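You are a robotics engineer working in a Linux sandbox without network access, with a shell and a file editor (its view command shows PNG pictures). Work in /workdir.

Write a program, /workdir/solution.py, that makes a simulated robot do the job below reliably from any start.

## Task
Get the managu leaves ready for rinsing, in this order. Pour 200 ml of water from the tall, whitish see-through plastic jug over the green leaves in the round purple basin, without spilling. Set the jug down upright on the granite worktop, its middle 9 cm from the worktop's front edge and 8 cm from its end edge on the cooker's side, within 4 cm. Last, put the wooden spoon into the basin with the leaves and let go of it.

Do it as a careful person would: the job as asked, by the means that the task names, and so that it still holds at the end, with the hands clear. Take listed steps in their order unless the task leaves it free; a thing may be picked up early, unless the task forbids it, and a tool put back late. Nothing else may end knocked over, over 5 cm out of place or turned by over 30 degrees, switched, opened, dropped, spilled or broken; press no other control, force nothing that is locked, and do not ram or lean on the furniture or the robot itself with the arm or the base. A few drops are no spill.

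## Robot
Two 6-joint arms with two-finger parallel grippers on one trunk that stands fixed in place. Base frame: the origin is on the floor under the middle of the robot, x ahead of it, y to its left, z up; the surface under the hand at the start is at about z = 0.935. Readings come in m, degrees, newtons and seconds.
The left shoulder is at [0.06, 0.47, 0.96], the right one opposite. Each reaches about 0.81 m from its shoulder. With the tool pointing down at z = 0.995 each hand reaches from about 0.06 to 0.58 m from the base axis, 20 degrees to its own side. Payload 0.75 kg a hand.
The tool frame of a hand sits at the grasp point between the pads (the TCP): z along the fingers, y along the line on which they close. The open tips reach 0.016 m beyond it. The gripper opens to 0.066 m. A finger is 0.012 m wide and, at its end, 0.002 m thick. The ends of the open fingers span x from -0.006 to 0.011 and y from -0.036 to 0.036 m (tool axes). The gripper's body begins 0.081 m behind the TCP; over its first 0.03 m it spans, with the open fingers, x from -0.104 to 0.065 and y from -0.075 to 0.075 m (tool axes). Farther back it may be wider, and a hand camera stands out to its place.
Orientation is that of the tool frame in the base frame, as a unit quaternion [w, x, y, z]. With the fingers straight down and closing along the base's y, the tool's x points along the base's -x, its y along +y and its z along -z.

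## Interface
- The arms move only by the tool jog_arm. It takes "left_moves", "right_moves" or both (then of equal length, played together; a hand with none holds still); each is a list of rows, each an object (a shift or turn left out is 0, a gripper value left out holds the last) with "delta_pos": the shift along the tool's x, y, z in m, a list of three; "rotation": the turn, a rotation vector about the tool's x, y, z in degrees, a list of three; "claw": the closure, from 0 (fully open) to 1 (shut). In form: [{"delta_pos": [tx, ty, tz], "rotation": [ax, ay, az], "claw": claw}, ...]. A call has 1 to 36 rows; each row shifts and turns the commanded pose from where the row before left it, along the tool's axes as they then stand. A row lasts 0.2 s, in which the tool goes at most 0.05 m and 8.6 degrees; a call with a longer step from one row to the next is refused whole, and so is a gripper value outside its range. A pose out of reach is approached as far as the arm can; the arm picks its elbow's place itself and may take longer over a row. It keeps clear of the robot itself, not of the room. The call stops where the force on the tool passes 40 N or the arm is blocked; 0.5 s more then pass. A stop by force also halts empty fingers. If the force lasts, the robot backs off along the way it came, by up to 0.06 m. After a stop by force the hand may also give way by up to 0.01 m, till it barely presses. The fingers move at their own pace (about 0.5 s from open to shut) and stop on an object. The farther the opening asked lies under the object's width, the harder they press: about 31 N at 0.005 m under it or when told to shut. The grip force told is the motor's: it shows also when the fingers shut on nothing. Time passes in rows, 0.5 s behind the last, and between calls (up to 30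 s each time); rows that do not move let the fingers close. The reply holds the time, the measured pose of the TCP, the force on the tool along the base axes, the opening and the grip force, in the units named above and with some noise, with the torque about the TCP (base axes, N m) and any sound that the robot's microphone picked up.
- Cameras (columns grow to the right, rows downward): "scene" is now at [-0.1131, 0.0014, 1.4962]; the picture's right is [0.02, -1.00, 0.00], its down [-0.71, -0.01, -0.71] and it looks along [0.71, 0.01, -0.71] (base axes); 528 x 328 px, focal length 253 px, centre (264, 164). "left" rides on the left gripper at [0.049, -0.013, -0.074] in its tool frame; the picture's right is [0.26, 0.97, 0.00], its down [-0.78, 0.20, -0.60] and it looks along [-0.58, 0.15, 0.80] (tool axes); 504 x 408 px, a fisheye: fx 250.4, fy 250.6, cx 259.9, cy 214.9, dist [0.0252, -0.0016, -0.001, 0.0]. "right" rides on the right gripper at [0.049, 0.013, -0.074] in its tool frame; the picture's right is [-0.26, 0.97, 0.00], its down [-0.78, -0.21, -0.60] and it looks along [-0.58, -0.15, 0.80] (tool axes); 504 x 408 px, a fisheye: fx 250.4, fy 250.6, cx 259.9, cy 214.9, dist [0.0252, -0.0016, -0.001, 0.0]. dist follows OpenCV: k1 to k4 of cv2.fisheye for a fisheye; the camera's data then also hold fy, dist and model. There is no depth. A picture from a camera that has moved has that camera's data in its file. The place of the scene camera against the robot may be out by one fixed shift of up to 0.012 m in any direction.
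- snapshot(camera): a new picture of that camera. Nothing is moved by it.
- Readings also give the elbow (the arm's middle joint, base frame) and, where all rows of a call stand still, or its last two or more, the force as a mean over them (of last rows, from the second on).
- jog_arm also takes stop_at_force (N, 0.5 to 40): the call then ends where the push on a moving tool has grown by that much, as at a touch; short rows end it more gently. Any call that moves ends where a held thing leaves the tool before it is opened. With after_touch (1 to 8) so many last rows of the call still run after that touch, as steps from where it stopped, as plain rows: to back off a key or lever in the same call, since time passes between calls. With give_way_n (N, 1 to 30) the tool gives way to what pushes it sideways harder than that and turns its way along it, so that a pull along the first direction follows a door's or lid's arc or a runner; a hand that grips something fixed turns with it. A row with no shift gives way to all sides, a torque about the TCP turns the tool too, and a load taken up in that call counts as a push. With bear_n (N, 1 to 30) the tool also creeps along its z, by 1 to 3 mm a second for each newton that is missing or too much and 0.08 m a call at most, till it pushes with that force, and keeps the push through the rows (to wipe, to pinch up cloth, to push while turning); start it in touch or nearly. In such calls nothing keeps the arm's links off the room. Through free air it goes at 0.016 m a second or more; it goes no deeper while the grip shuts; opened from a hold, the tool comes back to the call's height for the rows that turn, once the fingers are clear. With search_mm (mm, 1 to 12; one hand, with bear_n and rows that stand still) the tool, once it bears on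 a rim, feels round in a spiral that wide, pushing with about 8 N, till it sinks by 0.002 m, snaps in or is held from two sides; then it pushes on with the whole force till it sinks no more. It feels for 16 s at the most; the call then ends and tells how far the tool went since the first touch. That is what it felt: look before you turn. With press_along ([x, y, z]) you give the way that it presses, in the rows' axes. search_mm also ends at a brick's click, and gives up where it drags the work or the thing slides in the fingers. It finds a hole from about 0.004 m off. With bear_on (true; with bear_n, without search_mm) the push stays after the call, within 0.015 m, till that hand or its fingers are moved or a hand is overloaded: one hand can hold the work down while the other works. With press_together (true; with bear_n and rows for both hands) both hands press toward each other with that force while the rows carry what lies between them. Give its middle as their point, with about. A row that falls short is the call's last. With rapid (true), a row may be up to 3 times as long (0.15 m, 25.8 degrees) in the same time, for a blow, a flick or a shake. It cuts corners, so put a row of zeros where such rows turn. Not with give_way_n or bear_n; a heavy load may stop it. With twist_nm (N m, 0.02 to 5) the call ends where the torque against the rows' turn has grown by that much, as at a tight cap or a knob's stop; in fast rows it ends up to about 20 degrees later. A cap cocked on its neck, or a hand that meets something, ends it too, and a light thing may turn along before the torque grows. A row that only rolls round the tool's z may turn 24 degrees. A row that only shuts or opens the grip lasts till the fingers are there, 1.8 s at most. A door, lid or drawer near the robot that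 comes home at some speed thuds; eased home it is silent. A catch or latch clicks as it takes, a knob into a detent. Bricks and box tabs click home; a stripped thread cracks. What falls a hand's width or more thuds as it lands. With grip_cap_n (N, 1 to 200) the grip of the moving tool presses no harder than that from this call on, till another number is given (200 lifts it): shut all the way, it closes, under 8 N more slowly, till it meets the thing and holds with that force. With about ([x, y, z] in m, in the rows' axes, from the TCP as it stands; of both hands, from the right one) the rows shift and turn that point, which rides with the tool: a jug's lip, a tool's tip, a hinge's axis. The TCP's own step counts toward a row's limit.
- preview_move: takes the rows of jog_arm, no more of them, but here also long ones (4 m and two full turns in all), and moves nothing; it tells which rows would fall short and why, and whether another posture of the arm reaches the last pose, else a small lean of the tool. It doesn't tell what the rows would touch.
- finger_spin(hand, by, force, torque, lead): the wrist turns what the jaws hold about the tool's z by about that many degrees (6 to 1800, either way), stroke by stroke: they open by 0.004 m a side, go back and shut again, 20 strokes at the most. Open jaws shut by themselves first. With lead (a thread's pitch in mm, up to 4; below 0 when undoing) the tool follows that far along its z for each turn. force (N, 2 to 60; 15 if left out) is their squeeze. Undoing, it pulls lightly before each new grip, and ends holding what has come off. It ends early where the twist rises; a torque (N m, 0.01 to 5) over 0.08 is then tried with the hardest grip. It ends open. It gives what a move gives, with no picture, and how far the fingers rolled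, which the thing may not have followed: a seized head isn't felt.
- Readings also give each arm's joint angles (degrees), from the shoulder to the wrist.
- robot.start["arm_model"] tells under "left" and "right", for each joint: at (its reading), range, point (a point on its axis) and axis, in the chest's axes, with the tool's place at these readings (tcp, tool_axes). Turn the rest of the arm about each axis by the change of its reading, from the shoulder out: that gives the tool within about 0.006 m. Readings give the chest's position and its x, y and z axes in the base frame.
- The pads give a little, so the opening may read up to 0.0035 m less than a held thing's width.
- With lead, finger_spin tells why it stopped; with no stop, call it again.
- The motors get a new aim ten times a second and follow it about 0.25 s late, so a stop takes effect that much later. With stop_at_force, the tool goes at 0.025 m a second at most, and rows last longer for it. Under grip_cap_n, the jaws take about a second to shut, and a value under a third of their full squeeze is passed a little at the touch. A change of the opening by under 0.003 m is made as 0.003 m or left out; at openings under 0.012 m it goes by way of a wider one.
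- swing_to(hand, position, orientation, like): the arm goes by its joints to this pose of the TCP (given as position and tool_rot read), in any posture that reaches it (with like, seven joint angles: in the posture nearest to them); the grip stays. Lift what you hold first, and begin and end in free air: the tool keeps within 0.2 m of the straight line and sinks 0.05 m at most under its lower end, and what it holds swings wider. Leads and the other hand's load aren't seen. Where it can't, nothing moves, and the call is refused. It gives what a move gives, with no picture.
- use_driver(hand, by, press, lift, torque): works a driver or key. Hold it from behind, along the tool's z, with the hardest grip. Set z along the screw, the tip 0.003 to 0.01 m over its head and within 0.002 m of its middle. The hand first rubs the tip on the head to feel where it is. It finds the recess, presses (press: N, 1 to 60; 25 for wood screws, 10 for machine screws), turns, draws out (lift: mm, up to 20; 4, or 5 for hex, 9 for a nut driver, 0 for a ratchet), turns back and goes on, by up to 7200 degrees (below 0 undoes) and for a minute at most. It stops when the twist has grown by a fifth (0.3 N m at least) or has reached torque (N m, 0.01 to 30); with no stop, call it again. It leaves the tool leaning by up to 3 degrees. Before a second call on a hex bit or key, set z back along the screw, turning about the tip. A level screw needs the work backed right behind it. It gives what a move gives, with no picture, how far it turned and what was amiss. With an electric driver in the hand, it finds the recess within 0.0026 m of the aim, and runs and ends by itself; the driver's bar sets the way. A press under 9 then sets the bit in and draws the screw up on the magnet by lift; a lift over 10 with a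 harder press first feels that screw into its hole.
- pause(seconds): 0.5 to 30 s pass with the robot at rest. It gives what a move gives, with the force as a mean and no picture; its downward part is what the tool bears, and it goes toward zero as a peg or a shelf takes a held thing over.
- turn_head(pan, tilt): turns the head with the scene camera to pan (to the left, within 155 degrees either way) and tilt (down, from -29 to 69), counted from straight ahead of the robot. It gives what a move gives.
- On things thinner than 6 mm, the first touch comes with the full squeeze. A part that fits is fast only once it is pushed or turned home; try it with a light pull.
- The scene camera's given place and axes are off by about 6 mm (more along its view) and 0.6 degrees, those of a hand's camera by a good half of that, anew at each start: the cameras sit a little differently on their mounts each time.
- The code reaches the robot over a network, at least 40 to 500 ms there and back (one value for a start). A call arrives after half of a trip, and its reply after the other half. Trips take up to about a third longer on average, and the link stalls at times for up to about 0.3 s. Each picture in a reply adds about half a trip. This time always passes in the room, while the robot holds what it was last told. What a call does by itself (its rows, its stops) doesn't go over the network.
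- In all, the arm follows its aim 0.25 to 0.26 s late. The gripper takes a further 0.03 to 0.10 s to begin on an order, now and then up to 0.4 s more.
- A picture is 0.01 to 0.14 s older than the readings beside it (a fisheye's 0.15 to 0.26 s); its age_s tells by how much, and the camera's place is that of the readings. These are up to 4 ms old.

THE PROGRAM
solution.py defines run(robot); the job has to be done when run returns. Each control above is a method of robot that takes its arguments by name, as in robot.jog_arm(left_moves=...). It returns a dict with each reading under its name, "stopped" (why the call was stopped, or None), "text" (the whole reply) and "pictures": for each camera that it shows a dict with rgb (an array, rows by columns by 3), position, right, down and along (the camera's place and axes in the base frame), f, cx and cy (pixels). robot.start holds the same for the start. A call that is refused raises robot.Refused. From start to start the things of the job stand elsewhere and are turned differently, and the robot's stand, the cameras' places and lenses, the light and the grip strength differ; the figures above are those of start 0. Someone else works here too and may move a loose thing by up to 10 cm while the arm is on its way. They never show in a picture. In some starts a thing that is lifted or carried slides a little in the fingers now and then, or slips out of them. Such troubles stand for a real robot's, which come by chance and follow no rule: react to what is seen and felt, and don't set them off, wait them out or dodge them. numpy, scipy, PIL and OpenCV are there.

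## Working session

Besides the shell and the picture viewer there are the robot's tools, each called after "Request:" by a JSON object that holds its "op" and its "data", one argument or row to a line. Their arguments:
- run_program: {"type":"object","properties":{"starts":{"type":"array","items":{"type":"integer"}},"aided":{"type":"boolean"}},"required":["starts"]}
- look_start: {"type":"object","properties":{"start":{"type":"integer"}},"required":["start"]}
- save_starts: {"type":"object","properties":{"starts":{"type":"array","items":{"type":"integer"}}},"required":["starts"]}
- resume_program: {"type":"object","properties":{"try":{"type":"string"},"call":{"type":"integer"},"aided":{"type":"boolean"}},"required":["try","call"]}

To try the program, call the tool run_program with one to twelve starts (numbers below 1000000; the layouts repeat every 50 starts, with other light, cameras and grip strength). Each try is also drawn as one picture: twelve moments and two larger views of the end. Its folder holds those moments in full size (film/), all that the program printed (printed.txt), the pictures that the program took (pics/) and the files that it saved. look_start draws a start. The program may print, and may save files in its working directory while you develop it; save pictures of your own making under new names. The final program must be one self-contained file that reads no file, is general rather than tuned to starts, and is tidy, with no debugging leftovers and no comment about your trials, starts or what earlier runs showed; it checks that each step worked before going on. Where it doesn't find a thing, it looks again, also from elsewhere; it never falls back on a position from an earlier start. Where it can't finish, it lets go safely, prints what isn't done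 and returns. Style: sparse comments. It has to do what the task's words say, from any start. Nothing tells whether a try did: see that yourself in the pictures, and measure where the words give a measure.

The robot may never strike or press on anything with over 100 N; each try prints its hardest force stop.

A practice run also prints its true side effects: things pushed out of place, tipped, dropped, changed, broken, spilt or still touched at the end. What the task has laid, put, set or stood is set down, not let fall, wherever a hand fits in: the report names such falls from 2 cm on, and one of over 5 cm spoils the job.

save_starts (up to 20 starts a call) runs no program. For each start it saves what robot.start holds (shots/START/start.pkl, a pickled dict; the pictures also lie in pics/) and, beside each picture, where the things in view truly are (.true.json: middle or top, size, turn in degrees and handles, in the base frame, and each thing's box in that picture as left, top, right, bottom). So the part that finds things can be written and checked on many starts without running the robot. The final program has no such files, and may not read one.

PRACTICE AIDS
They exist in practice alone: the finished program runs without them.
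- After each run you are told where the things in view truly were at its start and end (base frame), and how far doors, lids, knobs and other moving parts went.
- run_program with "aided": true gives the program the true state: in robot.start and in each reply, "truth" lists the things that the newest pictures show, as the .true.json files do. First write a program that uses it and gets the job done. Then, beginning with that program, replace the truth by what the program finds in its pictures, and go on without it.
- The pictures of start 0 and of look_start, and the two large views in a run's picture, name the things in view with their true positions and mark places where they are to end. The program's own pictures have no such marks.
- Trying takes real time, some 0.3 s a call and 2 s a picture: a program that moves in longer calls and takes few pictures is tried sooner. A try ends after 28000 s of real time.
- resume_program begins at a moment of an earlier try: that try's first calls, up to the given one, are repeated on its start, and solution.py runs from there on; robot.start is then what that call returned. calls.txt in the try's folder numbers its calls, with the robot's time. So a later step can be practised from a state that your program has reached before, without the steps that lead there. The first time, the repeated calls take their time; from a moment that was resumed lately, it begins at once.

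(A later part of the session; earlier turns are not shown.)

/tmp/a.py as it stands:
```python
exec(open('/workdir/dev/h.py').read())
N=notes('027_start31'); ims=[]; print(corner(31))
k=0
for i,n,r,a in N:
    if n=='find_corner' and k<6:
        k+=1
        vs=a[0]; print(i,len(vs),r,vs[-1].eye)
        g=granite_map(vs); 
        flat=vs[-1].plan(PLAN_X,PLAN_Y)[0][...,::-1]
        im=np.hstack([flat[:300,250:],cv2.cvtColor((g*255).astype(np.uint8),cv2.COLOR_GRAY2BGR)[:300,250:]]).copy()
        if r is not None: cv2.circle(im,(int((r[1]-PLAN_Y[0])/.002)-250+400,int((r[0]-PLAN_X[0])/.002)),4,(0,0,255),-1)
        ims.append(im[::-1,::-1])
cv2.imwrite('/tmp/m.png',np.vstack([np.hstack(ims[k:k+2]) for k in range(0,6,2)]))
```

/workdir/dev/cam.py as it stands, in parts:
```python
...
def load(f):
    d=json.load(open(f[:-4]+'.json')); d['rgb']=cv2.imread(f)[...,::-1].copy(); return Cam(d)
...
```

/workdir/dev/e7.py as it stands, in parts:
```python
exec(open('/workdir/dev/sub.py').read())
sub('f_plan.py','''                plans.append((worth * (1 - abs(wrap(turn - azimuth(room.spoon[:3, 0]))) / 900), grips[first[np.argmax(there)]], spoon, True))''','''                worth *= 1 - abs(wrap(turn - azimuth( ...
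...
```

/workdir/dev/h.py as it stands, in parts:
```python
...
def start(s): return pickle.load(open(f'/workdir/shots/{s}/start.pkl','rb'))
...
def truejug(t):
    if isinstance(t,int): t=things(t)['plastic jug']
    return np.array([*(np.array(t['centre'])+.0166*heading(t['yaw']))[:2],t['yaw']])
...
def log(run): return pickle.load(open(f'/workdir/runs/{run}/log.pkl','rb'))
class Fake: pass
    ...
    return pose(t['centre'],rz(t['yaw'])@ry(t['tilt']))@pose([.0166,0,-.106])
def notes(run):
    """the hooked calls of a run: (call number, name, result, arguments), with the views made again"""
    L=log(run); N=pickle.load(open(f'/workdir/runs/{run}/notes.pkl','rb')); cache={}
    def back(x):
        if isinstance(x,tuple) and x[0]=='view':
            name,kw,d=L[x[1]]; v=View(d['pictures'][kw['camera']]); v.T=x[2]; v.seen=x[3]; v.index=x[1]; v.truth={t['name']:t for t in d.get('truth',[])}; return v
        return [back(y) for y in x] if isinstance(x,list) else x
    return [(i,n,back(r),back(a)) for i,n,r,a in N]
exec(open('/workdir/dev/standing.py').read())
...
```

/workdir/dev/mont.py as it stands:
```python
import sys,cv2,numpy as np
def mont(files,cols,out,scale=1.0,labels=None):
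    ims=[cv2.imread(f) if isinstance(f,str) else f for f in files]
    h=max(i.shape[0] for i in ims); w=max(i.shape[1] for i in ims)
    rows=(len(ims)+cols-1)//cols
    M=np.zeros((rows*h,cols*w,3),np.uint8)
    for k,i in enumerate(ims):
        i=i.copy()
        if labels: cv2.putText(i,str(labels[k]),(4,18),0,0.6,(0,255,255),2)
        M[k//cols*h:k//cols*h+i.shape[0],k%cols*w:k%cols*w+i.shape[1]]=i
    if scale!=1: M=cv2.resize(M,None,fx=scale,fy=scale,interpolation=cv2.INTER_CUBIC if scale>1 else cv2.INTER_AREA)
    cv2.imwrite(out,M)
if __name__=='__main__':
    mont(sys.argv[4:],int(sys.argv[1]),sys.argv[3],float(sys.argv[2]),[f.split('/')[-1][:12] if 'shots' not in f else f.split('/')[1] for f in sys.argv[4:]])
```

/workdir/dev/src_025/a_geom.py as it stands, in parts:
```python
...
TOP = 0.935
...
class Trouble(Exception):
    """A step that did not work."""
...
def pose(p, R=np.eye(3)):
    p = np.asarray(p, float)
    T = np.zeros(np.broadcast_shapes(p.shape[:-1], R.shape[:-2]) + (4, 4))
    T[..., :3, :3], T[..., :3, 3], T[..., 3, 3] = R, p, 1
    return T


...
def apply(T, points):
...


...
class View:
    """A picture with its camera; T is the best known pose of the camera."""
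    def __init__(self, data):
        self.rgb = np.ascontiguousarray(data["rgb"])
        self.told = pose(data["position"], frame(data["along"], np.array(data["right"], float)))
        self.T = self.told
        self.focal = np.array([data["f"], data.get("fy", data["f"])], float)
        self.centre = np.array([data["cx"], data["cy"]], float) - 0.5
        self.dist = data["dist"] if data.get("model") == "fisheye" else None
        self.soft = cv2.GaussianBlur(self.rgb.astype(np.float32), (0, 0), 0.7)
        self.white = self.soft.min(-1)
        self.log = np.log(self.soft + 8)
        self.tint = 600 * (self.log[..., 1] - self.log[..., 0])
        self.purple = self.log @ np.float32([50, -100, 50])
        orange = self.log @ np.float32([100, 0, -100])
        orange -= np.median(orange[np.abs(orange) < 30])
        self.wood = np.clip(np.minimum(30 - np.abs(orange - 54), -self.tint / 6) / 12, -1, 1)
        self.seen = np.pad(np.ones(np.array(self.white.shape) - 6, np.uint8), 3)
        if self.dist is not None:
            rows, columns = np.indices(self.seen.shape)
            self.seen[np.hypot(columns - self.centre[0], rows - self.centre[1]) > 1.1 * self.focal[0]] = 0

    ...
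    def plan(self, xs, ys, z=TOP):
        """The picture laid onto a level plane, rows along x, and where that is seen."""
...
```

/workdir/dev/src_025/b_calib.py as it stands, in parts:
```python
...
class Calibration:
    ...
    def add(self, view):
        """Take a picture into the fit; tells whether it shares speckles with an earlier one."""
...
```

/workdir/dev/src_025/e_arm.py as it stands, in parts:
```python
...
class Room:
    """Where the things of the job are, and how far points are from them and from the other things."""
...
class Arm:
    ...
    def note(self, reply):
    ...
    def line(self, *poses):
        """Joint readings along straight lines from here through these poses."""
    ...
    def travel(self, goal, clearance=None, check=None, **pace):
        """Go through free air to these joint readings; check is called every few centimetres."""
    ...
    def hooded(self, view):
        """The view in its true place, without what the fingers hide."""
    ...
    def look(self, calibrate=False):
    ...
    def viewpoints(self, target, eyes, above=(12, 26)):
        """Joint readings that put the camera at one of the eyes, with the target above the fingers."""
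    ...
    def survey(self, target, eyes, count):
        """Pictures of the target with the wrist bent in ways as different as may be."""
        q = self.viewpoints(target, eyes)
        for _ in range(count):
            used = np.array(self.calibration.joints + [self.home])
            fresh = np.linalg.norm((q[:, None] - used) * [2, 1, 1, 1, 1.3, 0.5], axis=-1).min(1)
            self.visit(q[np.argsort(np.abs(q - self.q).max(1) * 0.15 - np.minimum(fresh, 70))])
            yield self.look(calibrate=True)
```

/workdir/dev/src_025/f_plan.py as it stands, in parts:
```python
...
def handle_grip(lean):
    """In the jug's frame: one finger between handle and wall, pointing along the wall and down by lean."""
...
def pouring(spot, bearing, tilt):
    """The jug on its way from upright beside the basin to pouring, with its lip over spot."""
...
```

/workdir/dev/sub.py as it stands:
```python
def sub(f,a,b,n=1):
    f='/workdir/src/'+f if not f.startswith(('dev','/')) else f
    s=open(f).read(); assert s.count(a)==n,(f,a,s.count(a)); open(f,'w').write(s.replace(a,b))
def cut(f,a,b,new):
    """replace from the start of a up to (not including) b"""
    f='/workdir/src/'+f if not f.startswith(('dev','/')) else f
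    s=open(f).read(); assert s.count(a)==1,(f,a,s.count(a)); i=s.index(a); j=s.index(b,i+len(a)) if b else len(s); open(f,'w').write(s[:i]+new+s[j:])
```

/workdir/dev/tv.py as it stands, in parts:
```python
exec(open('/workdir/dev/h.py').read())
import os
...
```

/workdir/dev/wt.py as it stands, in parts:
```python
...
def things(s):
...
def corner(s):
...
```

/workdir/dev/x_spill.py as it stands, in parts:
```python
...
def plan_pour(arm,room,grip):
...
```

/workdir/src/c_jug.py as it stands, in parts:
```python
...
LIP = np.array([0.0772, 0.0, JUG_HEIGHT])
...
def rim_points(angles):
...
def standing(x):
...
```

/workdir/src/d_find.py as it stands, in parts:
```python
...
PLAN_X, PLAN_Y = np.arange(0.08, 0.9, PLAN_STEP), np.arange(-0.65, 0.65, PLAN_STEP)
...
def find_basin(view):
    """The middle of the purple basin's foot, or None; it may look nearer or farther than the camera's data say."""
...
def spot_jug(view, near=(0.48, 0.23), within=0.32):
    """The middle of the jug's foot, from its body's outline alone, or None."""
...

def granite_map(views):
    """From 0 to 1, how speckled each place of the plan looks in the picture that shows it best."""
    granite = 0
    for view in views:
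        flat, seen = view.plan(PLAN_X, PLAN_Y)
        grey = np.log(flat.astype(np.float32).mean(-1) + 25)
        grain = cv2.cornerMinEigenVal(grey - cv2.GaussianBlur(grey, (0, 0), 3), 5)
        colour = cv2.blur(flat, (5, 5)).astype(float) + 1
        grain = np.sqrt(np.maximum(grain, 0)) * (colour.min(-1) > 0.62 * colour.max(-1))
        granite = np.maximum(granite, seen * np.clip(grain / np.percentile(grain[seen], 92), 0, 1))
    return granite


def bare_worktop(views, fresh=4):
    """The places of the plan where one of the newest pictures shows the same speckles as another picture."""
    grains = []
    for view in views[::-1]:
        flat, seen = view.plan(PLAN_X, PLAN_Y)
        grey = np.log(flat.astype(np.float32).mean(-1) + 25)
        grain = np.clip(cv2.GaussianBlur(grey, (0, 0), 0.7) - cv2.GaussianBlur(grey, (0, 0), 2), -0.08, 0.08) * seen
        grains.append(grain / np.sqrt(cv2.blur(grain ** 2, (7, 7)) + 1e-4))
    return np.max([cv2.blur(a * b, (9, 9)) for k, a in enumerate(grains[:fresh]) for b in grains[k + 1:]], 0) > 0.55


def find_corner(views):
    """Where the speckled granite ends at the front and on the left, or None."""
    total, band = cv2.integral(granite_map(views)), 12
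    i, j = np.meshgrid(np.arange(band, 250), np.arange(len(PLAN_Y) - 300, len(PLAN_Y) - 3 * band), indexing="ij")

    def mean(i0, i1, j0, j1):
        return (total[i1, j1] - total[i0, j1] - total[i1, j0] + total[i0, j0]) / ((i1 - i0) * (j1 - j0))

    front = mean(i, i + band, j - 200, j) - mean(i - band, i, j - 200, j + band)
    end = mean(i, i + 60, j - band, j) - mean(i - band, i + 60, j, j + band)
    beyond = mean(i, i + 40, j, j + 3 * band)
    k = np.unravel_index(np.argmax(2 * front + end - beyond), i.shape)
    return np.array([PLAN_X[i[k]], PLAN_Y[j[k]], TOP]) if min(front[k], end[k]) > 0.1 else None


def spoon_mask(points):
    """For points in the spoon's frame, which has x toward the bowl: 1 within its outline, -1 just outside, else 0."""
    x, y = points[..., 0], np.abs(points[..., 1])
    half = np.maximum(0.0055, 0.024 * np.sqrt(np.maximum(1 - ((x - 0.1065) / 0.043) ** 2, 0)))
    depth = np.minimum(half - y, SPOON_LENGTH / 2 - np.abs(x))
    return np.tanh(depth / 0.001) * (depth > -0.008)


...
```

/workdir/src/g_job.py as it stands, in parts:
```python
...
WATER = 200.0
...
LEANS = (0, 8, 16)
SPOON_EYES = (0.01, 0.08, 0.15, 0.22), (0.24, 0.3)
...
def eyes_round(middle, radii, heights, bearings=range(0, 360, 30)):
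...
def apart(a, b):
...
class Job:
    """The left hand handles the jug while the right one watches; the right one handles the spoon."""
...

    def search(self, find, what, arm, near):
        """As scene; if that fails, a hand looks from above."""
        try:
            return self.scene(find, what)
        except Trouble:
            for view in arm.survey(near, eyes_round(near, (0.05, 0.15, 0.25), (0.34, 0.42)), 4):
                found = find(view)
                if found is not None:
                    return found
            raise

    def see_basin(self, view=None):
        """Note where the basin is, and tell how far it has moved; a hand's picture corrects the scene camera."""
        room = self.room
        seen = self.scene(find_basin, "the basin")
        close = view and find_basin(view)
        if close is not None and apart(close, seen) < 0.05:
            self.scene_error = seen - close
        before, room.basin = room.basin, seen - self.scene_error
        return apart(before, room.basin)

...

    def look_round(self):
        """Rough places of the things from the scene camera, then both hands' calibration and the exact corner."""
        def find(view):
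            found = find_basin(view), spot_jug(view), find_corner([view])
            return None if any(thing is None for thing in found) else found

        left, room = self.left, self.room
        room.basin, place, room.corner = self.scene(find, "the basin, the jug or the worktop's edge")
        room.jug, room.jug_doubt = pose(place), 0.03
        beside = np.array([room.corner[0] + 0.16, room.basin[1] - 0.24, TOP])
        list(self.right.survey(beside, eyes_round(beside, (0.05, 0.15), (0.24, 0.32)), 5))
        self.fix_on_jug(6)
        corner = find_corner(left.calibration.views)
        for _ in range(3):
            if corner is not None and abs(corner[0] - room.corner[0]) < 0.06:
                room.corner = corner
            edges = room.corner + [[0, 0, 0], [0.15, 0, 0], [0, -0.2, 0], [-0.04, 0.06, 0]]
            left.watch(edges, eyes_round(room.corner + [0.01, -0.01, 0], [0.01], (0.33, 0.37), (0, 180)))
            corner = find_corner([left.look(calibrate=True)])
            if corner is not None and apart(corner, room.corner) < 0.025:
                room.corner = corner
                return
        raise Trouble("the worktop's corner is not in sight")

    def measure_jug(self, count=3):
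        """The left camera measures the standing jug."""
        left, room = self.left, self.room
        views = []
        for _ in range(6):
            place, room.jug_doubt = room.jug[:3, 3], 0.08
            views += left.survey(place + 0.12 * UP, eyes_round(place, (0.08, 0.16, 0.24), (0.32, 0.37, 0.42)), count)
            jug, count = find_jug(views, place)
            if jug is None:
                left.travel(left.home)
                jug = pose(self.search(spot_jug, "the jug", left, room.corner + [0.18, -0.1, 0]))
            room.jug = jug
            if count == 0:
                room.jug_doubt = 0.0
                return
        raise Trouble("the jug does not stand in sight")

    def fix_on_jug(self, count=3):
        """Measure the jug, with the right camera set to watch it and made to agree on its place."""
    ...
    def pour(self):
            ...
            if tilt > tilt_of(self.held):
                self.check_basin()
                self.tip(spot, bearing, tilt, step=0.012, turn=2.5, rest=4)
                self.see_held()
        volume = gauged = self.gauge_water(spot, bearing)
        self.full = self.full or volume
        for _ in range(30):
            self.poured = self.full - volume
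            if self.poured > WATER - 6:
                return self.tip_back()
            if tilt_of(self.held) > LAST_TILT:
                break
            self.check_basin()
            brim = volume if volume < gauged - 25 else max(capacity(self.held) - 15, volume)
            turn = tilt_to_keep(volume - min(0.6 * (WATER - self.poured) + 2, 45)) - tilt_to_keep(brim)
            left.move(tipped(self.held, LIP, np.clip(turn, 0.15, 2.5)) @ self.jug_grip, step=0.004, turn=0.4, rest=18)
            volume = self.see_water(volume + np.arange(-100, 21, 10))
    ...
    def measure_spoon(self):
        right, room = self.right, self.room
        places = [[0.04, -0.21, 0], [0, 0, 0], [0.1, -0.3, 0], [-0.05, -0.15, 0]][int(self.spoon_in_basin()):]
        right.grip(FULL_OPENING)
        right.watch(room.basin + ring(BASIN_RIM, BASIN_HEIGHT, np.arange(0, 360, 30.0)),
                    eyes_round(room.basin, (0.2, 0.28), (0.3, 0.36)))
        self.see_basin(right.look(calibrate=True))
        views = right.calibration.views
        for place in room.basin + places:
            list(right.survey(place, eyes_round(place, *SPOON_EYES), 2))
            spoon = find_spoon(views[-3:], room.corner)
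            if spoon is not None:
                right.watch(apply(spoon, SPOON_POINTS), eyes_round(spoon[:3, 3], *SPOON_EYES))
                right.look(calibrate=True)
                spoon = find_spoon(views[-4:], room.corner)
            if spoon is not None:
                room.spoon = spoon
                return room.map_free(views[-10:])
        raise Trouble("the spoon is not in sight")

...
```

View /tmp/m.png

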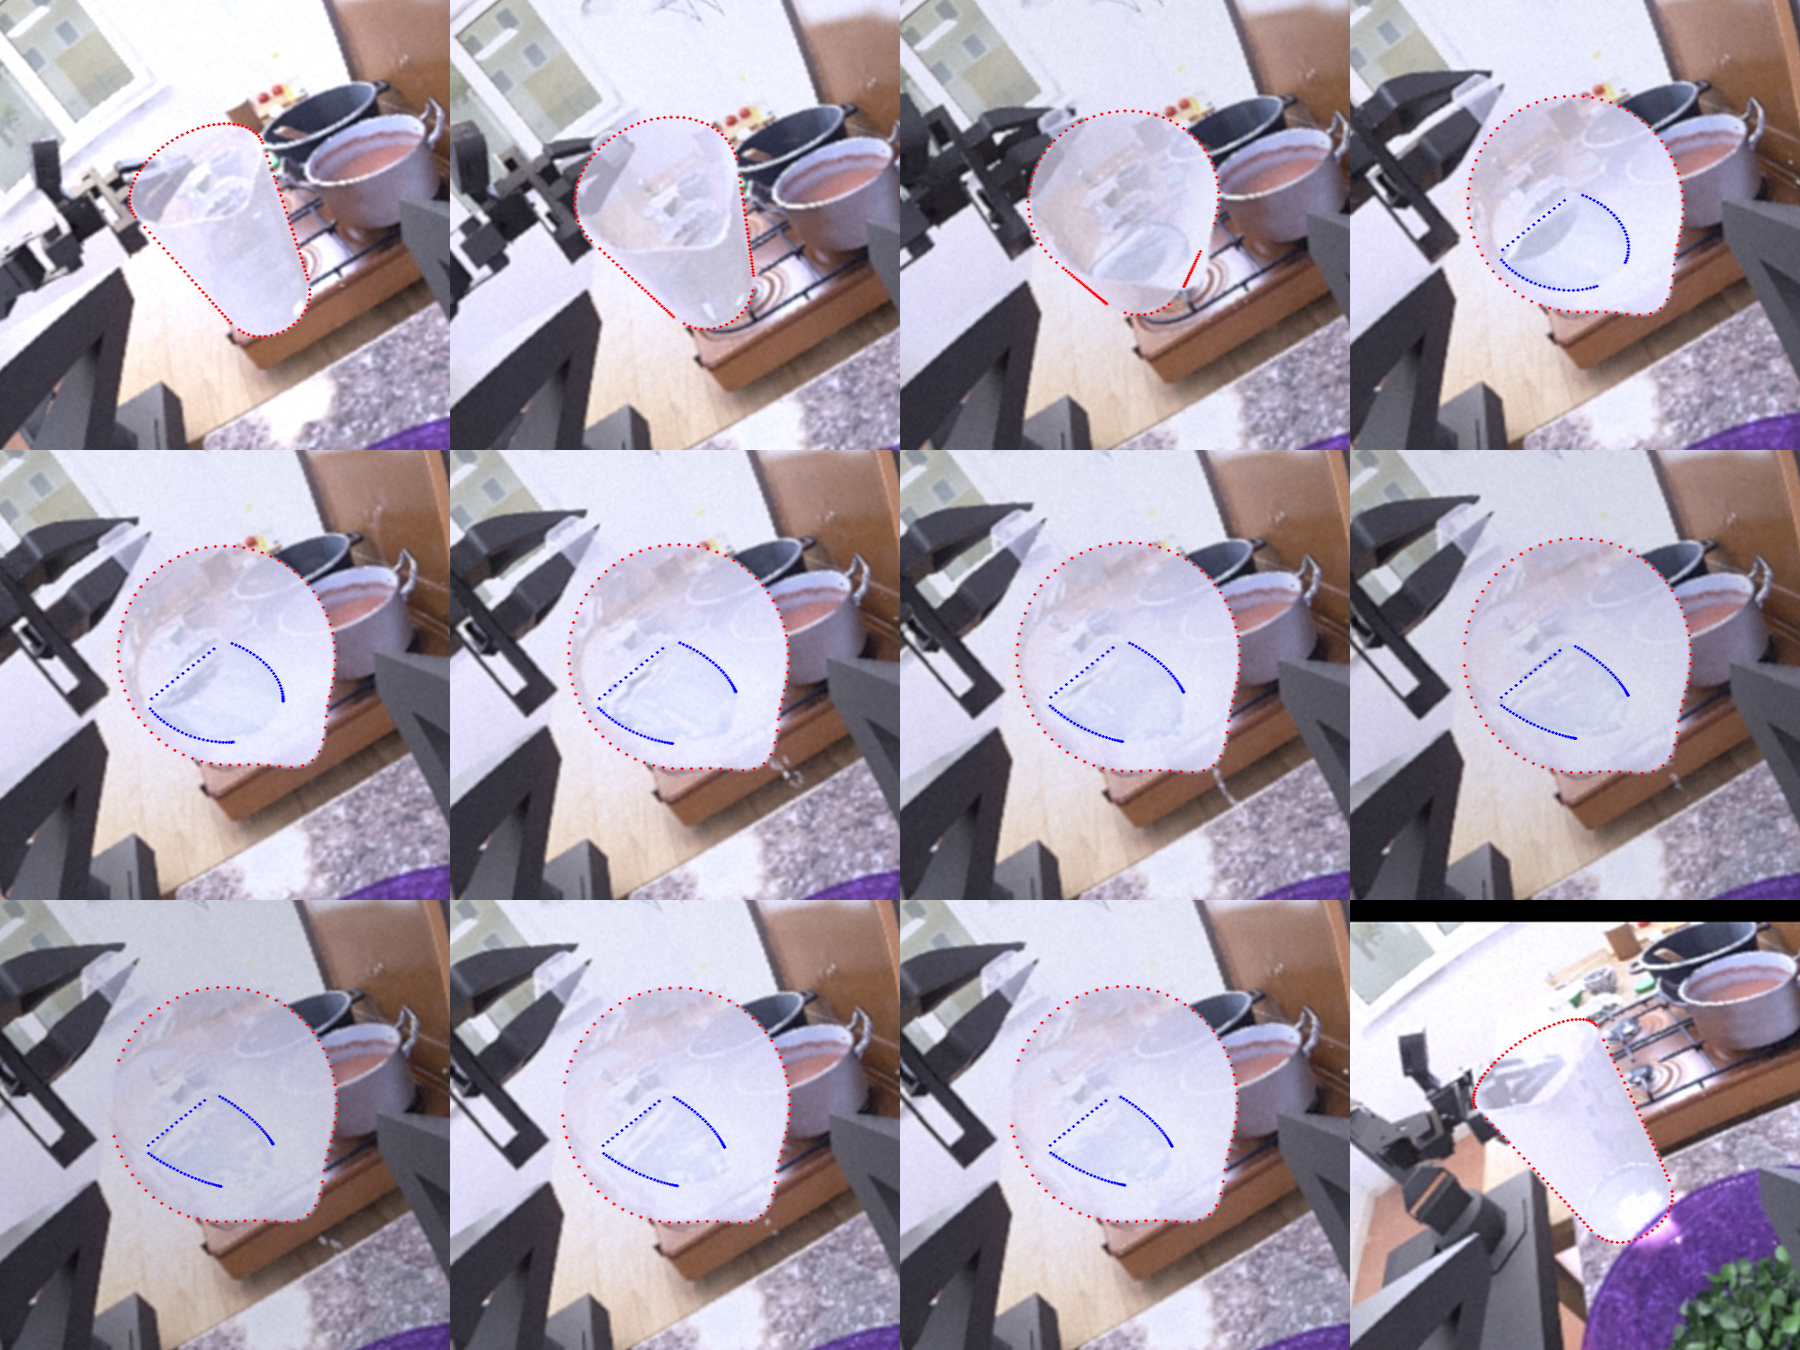

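```bash
cd /workdir; cat > /tmp/e.py <<'P'
exec(open('dev/sub.py').read())
sub('dev/h.py','def notes(run):','def notes(run,names=None,upto=10**9):')
sub('dev/h.py','for i,n,r,a in N]','for i,n,r,a in N if i<=upto and (names is None or n in names)]')
P
python3 /tmp/e.py; sed -i "s/N=notes('027_start31')/N=notes('027_start31',['find_corner'],36)/" /tmp/a.py; rm /tmp/m.png; python3 /tmp/a.py
```

```text
(0.34, 0.33)
1 1 [0.308 0.326 0.935] [-0.105   0.0046  1.5122]
25 6 [0.172 0.522 0.935] [0.2579 0.4267 1.3468]
28 1 [0.336 0.338 0.935] [0.3222 0.3178 1.31  ]
30 1 [0.216 0.476 0.935] [0.3334 0.3271 1.3067]
32 1 [0.218 0.476 0.935] [0.3364 0.3269 1.3045]
33 1 [0.31  0.328 0.935] [-0.105   0.0046  1.5122]
```

View /tmp/m.png

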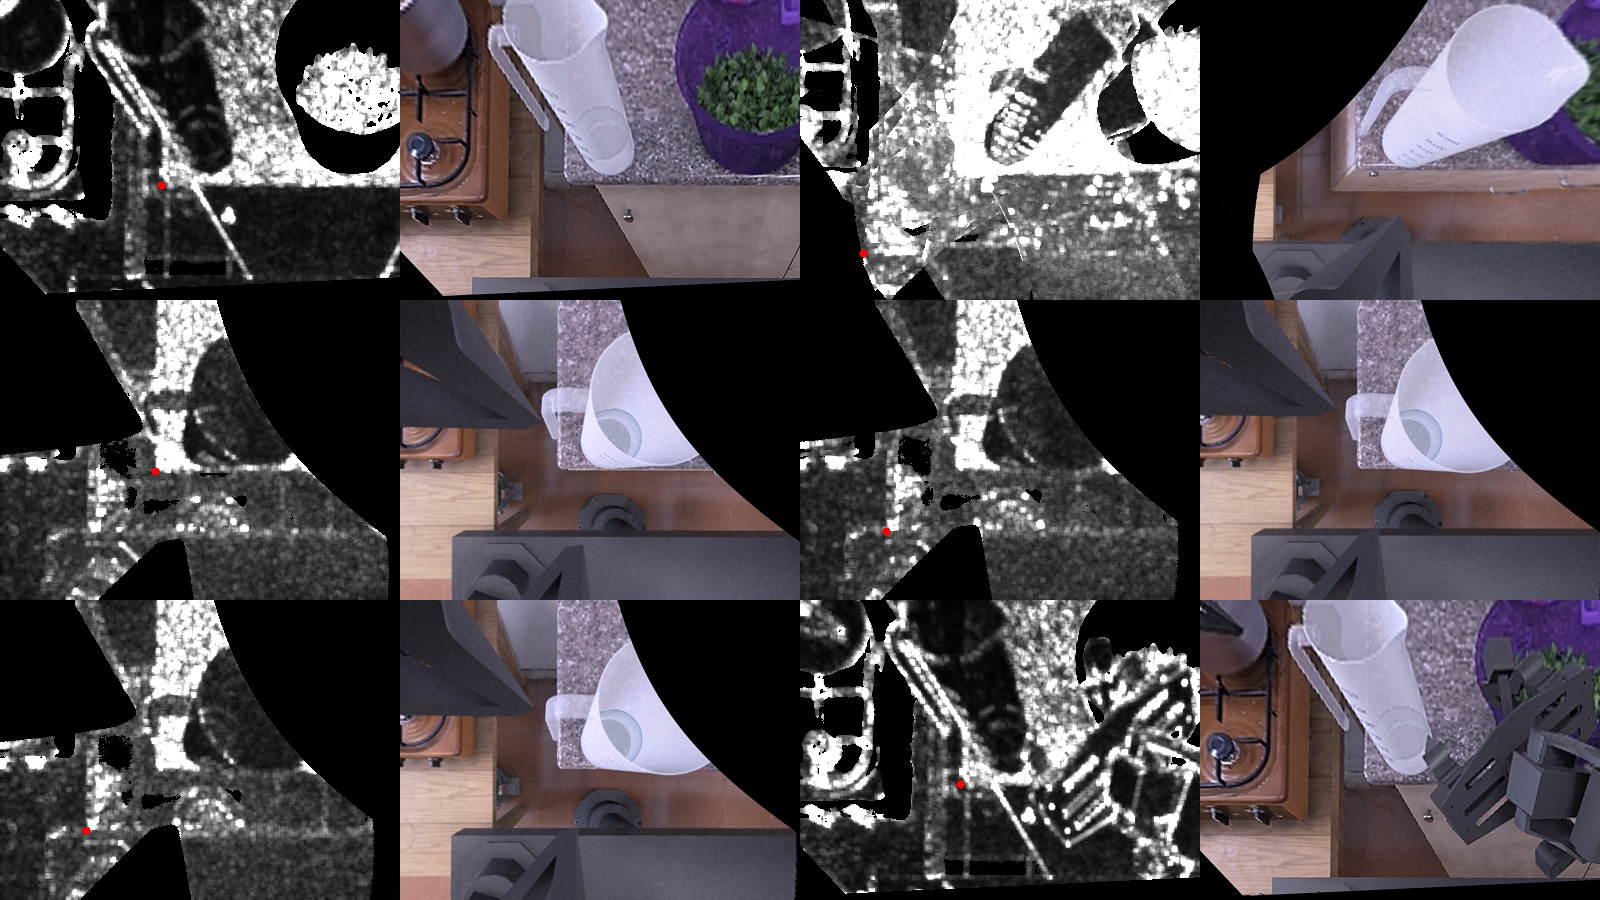

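```bash
cd /workdir; cat > dev/mkcorner.py <<'P'
exec(open('/workdir/dev/h.py').read())
import os; os.makedirs('/workdir/dev/cset',exist_ok=True)
for run in sys.argv[1:]:
    if os.path.exists(f'/workdir/dev/cset/{run}.pkl'): continue
    L=log(run); r=Fake(); r.start=L[0][2]; room=Room(); arm=Arm(r,'left',room); pics=[]; scene=None
    for i,(name,kw,d) in enumerate(L[:40]):
        if name=='jog_arm': arm.note(d)
        if name=='snapshot' and kw['camera']=='scene':
            if scene is not None: break
            scene=d['pictures']['scene']
        if name=='snapshot' and kw['camera']=='left':
            v=arm.hooded(View(d['pictures']['left'])); arm.calibration.add(v); pics.append(d['pictures']['left'])
    pickle.dump((scene,[(p,v.T,np.packbits(v.seen)) for p,v in zip(pics,arm.calibration.views)]),open(f'/workdir/dev/cset/{run}.pkl','wb')); print(run,len(pics),flush=True)
P
(python3 dev/mkcorner.py $(ls runs | grep -E '^(016|018|025)') > /tmp/f1.txt 2>&1 & python3 dev/mkcorner.py $(ls runs | grep -E '^(026|027)') > /tmp/f2.txt 2>&1; wait); cat /tmp/f1.txt /tmp/f2.txt | tr '\n' ' '; cat dev/wt.py | head -30
cat > /tmp/a.py <<'P'
exec(open('/workdir/dev/h.py').read())
ims=[]
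for f in sorted(glob.glob('/workdir/dev/cset/*.pkl')):
    scene,ps=pickle.load(open(f,'rb')); s=int(f.split('start')[1][:-4])%50; vs=[]
    for p,T,seen in ps:
        v=View(p); v.T=T; v.seen=np.unpackbits(seen)[:v.seen.size].reshape(v.seen.shape); vs.append(v)
    c=np.array(corner(s)); i,j=int(round((c[0]-PLAN_X[0])/.002)),int(round((c[1]-PLAN_Y[0])/.002))
    b=bare_worktop(vs,9); im=cv2.cvtColor(b.astype(np.uint8)*255,cv2.COLOR_GRAY2BGR); cv2.line(im,(j,i),(j,i+200),(0,0,255)); cv2.line(im,(j,i),(j-200,i),(0,0,255))
    im=im[i-60:i+170,j-220:j+70][::-1,::-1].copy(); cv2.putText(im,f.split('/')[-1][:-4],(5,222),0,.5,(0,255,0)); ims.append(im)
ims+=[0*ims[0]]*(-len(ims)%6)
cv2.imwrite('/tmp/m.png',np.vstack([np.hstack(ims[k:k+6]) for k in range(0,len(ims),6)]))
P
rm /tmp/m.png; python3 /tmp/a.py
```

```text
016_start1 7 016_start2 7 016_start9 7 018_start12 8 018_start16 7 018_start2 7 018_start30 7 018_start35 7 018_start8 10 025_start14 7 025_start27 7 025_start3 12 025_start52 7 025_start66 7 025_start7 7 026_start11 7 026_start25 7 027_start11 7 027_start17 7 027_start31 9 027_start33 7 027_start53 13 027_start6 7 import json,os
def things(s):
    T={}
    for c in ('scene','left','right'):
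        for t in json.load(open(f'/workdir/shots/{s%50}/pics/000_{c}.true.json'))['things']:
            T.setdefault(t['name'],t)
    return T
def corner(s):
    T=things(s)
    if 'granite worktop' in T:
        t=T['granite worktop']['top']; return (round(t[0]-.32,3),round(t[1]+.56,3))
    k=T['sponge']['centre']; return (round(k[0]-.07,2),round(k[1]+.9,2))
if __name__=='__main__':
    import numpy as np
    for s in range(40):
        T=things(s); c=corner(s); j=T['plastic jug']; b=T['purple basin']['centre']
        a=np.radians(j['yaw']); o=np.array(j['centre'][:2])+0.022*np.array([np.cos(a),np.sin(a)]); h=o-.11*np.array([np.cos(a),np.sin(a)])
        print(s,c,'jug axis',o.round(3),'rel',(o-c).round(2),'yaw',j['yaw'],'handle',h.round(2),'d_sh %.2f'%np.hypot(h[0]-.06,h[1]-.47),'basin rel',(np.array(b[:2])-c).round(2),'dL %.2f dR %.2f'%(np.hypot(b[0]-.06,b[1]-.47),np.hypot(b[0]-.06,b[1]+.47)),'gap %.3f'%(np.hypot(*(o-b[:2]))-.133-.057))
```

View /tmp/m.png

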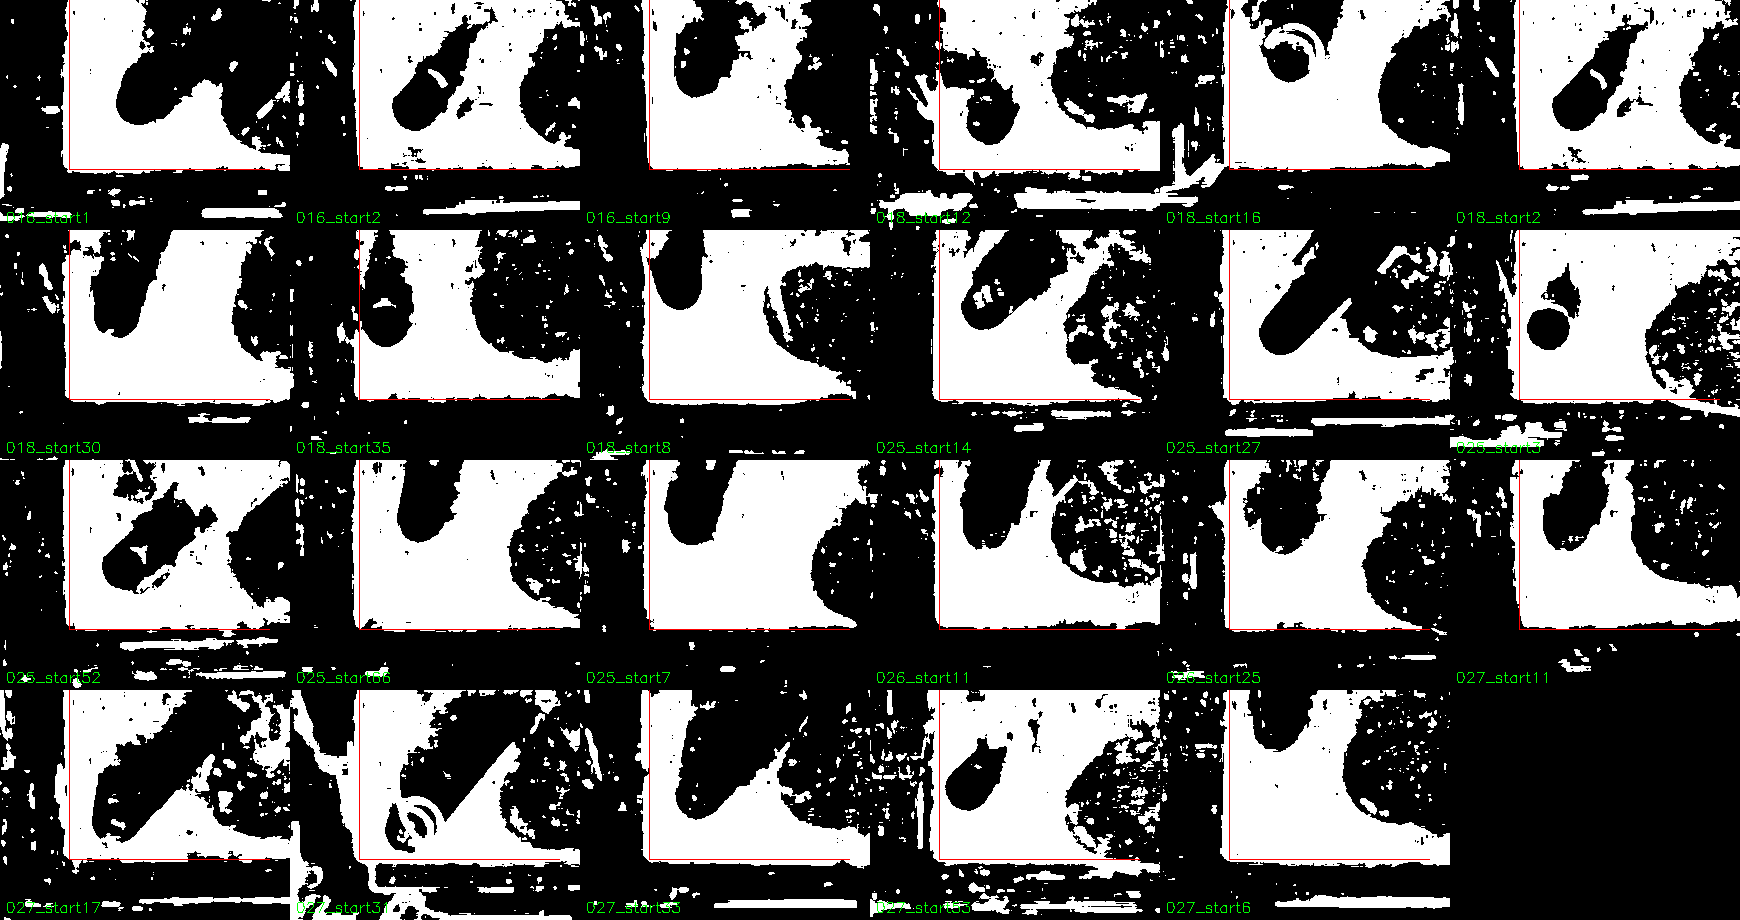

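```bash
cd /workdir; grep -h -A12 '"granite worktop"' shots/3/pics/000_scene.true.json | tr -d ' \n' | cut -c1-400; echo; cat > /tmp/e.py <<'P'
exec(open('dev/sub.py').read())
cut('d_find.py','def granite_map(views):','def bare_worktop','''def grainy(view):
    """From 0 to 1, how speckled each place of the plan looks."""
    flat, seen = view.plan(PLAN_X, PLAN_Y)
    grey = np.log(flat.astype(np.float32).mean(-1) + 25)
    grain = cv2.cornerMinEigenVal(grey - cv2.GaussianBlur(grey, (0, 0), 3), 5)
    colour = cv2.blur(flat, (5, 5)).astype(float) + 1
    grain = np.sqrt(np.maximum(grain, 0)) * (colour.min(-1) > 0.62 * colour.max(-1))
    return seen * np.clip(grain / np.percentile(grain[seen], 92), 0, 1)


''')
cut('d_find.py','def find_corner(views):','def spoon_mask','''def find_corner(granite, contrast):
    """Where this map of the granite ends at the front and on the left, or None."""
    total, band = cv2.integral(np.float32(granite)), 12
    i, j = np.meshgrid(np.arange(band, 250), np.arange(len(PLAN_Y) - 300, len(PLAN_Y) - 3 * band), indexing="ij")

    def mean(i0, i1, j0, j1):
        return (total[i1, j1] - total[i0, j1] - total[i1, j0] + total[i0, j0]) / ((i1 - i0) * (j1 - j0))

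    front = mean(i, i + band, j - 200, j) - mean(i - band, i, j - 200, j + band)
    end = mean(i, i + 60, j - band, j) - mean(i - band, i + 60, j, j + band)
    beyond = mean(i, i + 40, j, j + 3 * band)
    k = np.unravel_index(np.argmax(2 * front + end - beyond), i.shape)
    return np.array([PLAN_X[i[k]], PLAN_Y[j[k]], TOP]) if min(front[k], end[k]) > contrast else None


''')
P
python3 /tmp/e.py; cat > /tmp/a.py <<'P'
exec(open('/workdir/dev/h.py').read())
src=open('/workdir/src/d_find.py').read(); src=src[src.index('def find_corner'):src.index('def spoon_mask')]
exec(src.replace('return np.array([PLAN_X[i[k]], PLAN_Y[j[k]], TOP]) if min(front[k], end[k]) > contrast else None','return np.array([PLAN_X[i[k]], PLAN_Y[j[k]], front[k]/10,end[k]/10])'))
E=[]
for f in sorted(glob.glob('/workdir/dev/cset/*.pkl')):
    scene,ps=pickle.load(open(f,'rb')); s=int(f.split('start')[1][:-4])%50; vs=[]
    for p,T,seen in ps:
        v=View(p); v.T=T; v.seen=np.unpackbits(seen)[:v.seen.size].reshape(v.seen.shape); vs.append(v)
    c=np.array([*corner(s),0,0])
    e=[(find_corner(m,0)-c)*1e3 for m in (grainy(View(scene)),bare_worktop(vs[:6],6),bare_worktop(vs[:7],7))]; E.append(e)
    print(f.split('/')[-1][:-4],*[x.round().astype(int) for x in e])
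print(np.mean(E,0).round(1),np.std(E,0).round(1))
print([tuple(int(x) for x in ((find_corner(grainy(View(start(s)['pictures']['scene'])),0)-[*corner(s),0,0])*1e3).round()) for s in range(40)])
P
python3 /tmp/a.py
```

```text
{"time_s":0.0,"things":[{"name":"plasticjug","centre":[0.448,0.217,1.041],"size":[0.192,0.124,0.212],"yaw":157.0,"tilt":0,"foot_top_z":[0.935,1.147],"box":[136,116,192,183]},{"name":"purplebasin","centre":[0.394,-0.076,0.993],"size":[0.266,0.262,0.116],"yaw":4.0,"tilt":0,"foot_top_z":[0.935,1.051],"box":[215,126,298,196]},{"name":"graniteworktop","top":[0.61,-0.28,0.935],"size":[0.58,1.08],"yaw":-

016_start1 [-26   8  65  46] [ 0 14 85 92] [-2 14 84 94]
016_start2 [-14   8  59  43] [ 8  6 75 92] [ 4  6 86 93]
016_start9 [-18   4  67  63] [ 10 -10  81  82] [ 6  6 82 94]
018_start12 [-14   8  60  53] [-4 12 84 79] [-4 12 83 80]
018_start16 [-22  32  58  39] [ 8 12 74 74] [ 6 12 82 73]
018_start2 [-14   8  59  43] [ 8  6 75 92] [ 4  6 83 93]
018_start30 [-14   0  58  49] [ 0 10 70 86] [-4 10 90 94]
018_start35 [-20  10  60  48] [ 4 10 89 89] [ 4 12 89 88]
018_start8 [-14  20  65  55] [-6 12 76 93] [-6 12 81 92]
025_start14 [-12   2  67  58] [ 0 14 71 93] [-2 14 76 96]
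025_start27 [-20   6  66  63] [ 2  0 81 70] [ 0 12 82 95]
025_start3 [-22  70  44  31] [-2 20 70 79] [-2 20 70 80]
025_start52 [ 4  2 58 35] [ 6  8 71 75] [ 4 10 81 90]
025_start66 [-12  -6  60  42] [ 6 12 69 91] [ 0 12 85 91]
025_start7 [-22   6  60  41] [10  8 74 74] [ 2 12 86 85]
026_start11 [-24  -2  61  41] [10  8 85 87] [ 8 10 84 96]
026_start25 [-20  90  47  25] [ 0  8 75 93] [ 0 10 80 95]
027_start11 [-24  -2  61  41] [ 12 -38  86  61] [10  8 82 82]
027_start17 [-18   0  62  49] [ 2 10 73 78] [ 0 14 77 79]
027_start31 [-32  -4  59  51] [-8 14 86 72] [-8 14 86 72]
027_start33 [-22   6  64  49] [-6 12 78 91] [-8 14 91 92]
027_start53 [-14 118  41  47] [-2 14 54 87] [-6 14 61 88]
027_start6 [-26  12  62  38] [-6  2 85 49] [-8 16 86 85]
[[-18.3  17.2  59.3  45.7]
 [  2.3   7.1  76.8  81.7]
 [ -0.1  11.7  82.   88. ]] [[ 7.  31.1  6.6  9.1]
 [ 5.9 11.2  7.7 11.3]
 [ 5.2  3.2  6.5  7.3]]
[(-14, 22, 62, 40), (-26, 8, 66, 47), (-14, 8, 61, 42), (-22, 68, 43, 29), (-2, 18, 59, 53), (-12, -4, 60, 32), (-26, 12, 62, 44), (-22, 6, 60, 41), (-14, 20, 64, 55), (-18, 4, 67, 62), (-18, 94, 44, 37), (-24, -2, 61, 42), (-14, 8, 60, 52), (-10, 92, 50, 36), (-12, 4, 67, 56), (-12, 82, 48, 25), (-22, 32, 58, 40), (-18, 0, 62, 50), (-8, 18, 60, 40), (-30, 12, 62, 53), (-20, 6, 46, 47), (-20, -2, 56, 52), (-6, 2, 54, 43), (-12, 18, 61, 55), (-22, -86, 67, 34), (-20, 90, 47, 25), (-8, 12, 62, 44), (-20, 4, 67, 62), (0, 4, 61, 51), (-18, -8, 59, 42), (-14, 0, 59, 51), (-32, -4, 59, 49), (-20, 4, 60, 46), (-22, 6, 64, 50), (-18, 4, 67, 52), (-20, 8, 60, 48), (-24, 0, 63, 32), (-28, 6, 64, 53), (-8, 12, 58, 41), (-16, 94, 36, 20)]
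```

View /workdir/start0/pics/000_scene.png

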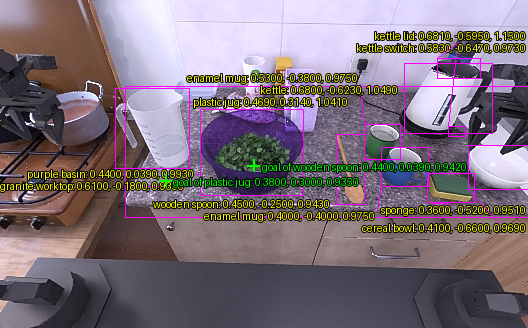

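```bash
cd /workdir; ls start0 start0/pics pics | head -30; python3 -c "
import sys; sys.path.insert(0,'dev')
from wt import *
print(corner(0),things(0).get('granite worktop')); print(things(0).keys())"; grep -il "goal\|target\|to end" -r start0 shots/0 | head
```

```text
pics:

start0:
pics

start0/pics:
000_left.json
000_left.png
000_right.json
000_right.png
000_scene.json
000_scene.png
(0.29, 0.38) {'name': 'granite worktop', 'top': [0.61, -0.18, 0.935], 'size': [0.58, 1.08], 'yaw': -180.0, 'box': [125, 86, 528, 217]}
dict_keys(['plastic jug', 'purple basin', 'granite worktop', 'wooden spoon', 'sponge', 'enamel mug', 'cereal bowl', 'kettle switch', 'kettle lid', 'kettle'])
```

```bash
cd /workdir; cat > /tmp/e.py <<'P'
exec(open('dev/sub.py').read())
cut('g_job.py','    def look_round(self):','    def measure_jug','''    def look_round(self):
        """Rough places of the things from the scene camera, then both hands' calibration and the exact places."""
        def find(view):
            found = find_basin(view), spot_jug(view), find_corner(grainy(view), 0.1)
            return None if any(thing is None for thing in found) else found

        right, room = self.right, self.room
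        room.basin, place, room.corner = self.scene(find, "the basin, the jug or the worktop's edge")
        room.jug, room.jug_doubt = pose(place), 0.03
        beside = np.array([room.corner[0] + 0.16, room.basin[1] - 0.24, TOP])
        right.survey(beside, eyes_round(beside, (0.05, 0.15), (0.24, 0.32)), 5 - len(right.calibration.views))
        self.fix_on_jug(max(6 - len(self.left.calibration.views), 3))
        self.measure_corner()

    def measure_corner(self):
        left, room = self.left, self.room
        for looks in range(5):
            corner = find_corner(bare_worktop(left.calibration.views[-10:], 10), 0.45)
            if corner is not None and abs(corner[0] - room.corner[0]) < 0.06:
                before, room.corner = room.corner, corner
                if looks and apart(before, corner) < 0.015:
                    return
            left.survey(room.corner, eyes_round(room.corner, (0.02, 0.08), (0.33, 0.37)), 1)
        raise Trouble("the worktop's corner is not in sight")

''')
sub('d_find.py','''    """Where this map of the granite ends at the front and on the left, or None."""''','''    """Where the granite ends at the front and on the left, or None; its map spreads a little over the edges."""''')
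sub('d_find.py','np.array([PLAN_X[i[k]], PLAN_Y[j[k]], TOP]) if','np.array([PLAN_X[i[k] + 2], PLAN_Y[j[k] - 4], TOP]) if')
sub('e_arm.py','''        q = self.viewpoints(target, eyes)
        for _ in range(count):''','''        q, views = self.viewpoints(target, eyes), []
        for _ in range(count):''')
sub('e_arm.py','''            yield self.look(calibrate=True)
''','''            views.append(self.look(calibrate=True))
        return views
''')
sub('g_job.py','list(right.survey(place, eyes_round(place, *SPOON_EYES), 2))','right.survey(place, eyes_round(place, *SPOON_EYES), 2)')
cut('g_job.py','    def search(self, find, what, arm, near):','    def see_basin','''    def search_jug(self):
        """The jug's rough place, from the scene camera or else from the left hand."""
        left, middle = self.left, self.room.corner + [0.18, -0.1, 0]
        left.travel(left.home)
        try:
            return self.scene(spot_jug, "the jug")
        except Trouble:
            for _ in range(4):
                place = spot_jug(*left.survey(middle, eyes_round(middle, (0.05, 0.15, 0.25), (0.34, 0.42)), 1))
                if place is not None:
                    return place
            raise

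''')
sub('g_job.py','''            if jug is None:
                left.travel(left.home)
                jug = pose(self.search(spot_jug, "the jug", left, room.corner + [0.18, -0.1, 0]))
            room.jug = jug
''','''            room.jug = pose(self.search_jug()) if jug is None else jug
''')
sub('g_job.py','self.poured > WATER - 6:','self.poured > WATER - 3:')
cut('a_geom.py','        self.log = np.log','        orange -=','''        log = np.log(self.soft + 8)
        self.tint = 600 * (log[..., 1] - log[..., 0])
        self.purple = log @ np.float32([50, -100, 50])
        orange = log @ np.float32([100, 0, -100])
''')
P
python3 /tmp/e.py; grep -n "\.log\b" src/*.py | grep -v np.log; cat > dev/wf.py <<'P'
exec(open('/workdir/dev/h.py').read())
rng=np.random.default_rng(1)
for s in map(int,sys.argv[1].split(',')):
    out=[]
    for d in [(0,0),(.1,0),(.07,.07),(0,.1),(0,-.1),(.07,-.07),(-.05,0)]:
        r=Fake(); r.start=start(s); job=Job(r); room=job.room; T=things(s); L,R=job.left,job.right
        room.corner=np.array([*corner(s),TOP]); room.basin=np.array([*T['purple basin']['centre'][:2],TOP])+[*d,0]; room.jug=standing(truejug(s))
        room.basin[0]=np.clip(room.basin[0],room.corner[0]+.1,room.corner[0]+.22)
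        plans=[(plan_pour(L,room,handle_grip(l)),l) for l in LEANS]; (e,spot,bearing),l=max(plans,key=lambda p:p[0][0]); g=handle_grip(l)
        jugs = pouring(spot, bearing, np.array([65.0, 75.0, 85.0]))
        res=[]
        for rad,h in eval(sys.argv[2]):
            eyes = eyes_round(apply(jugs[0], LIP), rad,h, bearing + np.arange(-16, 17, 8))
            mouth = apply(jugs, rim_points(np.arange(0, 360, 20.0))).reshape(-1, 3)
            q=R.viewpoints(mouth.mean(0),eyes,(10,20,26,32)); res.append(str(len(q)))
        out.append('%.2f:%s'%(e,'/'.join(res)))
    print(s,*out,flush=True)
P
python3 dev/wf.py 0,6,11,15,22,28,30,7,20,14,5,38 "[((.14,.17,.2),(.16,.19)),((.23,.26),(.18,.21))]"
```

```text
0 0.97:783/684 0.95:229/244 0.92:26/65 0.92:90/149 1.00:1331/1019 0.97:554/484 0.97:1076/895
6 0.95:376/349 0.95:208/236 0.92:19/58 0.92:27/74 0.97:859/681 0.97:534/471 0.97:838/733
11 0.97:719/599 0.97:489/438 0.95:164/214 0.95:199/264 0.73:1249/976 0.76:1130/910 0.97:1076/844
15 0.95:456/418 0.95:198/232 0.92:15/52 0.92:45/95 1.00:1188/944 0.97:519/468 0.97:925/805
22 0.95:197/260 0.95:99/166 0.92:1/14 0.89:0/3 0.97:720/591 0.95:254/259 0.95:393/424
28 0.97:818/655 0.85:361/339 0.95:112/154 0.95:273/307 0.73:1352/1014 0.49:907/756 0.97:1006/788
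30 0.61:1147/910 0.02:944/814 0.73:518/441 0.97:508/441 -3.15:1781/1313 -3.15:1406/1205 0.85:1244/968
7 0.85:1247/972 0.03:952/825 0.85:596/497 0.97:835/676 -0.07:1901/1303 -0.33:1497/1132 0.88:1574/1139
20 0.85:414/391 -0.06:182/395 0.77:1/10 0.95:45/94 -0.06:1236/1066 -0.07:587/622 0.85:489/426
14 0.97:1950/1332 0.64:1788/1263 1.00:1260/1000 1.00:1638/1207 -0.06:2021/1335 -0.07:1949/1323 0.97:1983/1343
5 0.95:379/349 0.95:212/238 0.92:19/60 0.92:27/76 0.97:863/678 0.97:534/472 0.97:840/734
38 0.97:939/804 0.95:222/239 0.92:59/113 0.87:157/204 1.00:1490/1071 0.97:742/575 0.97:1044/877
```

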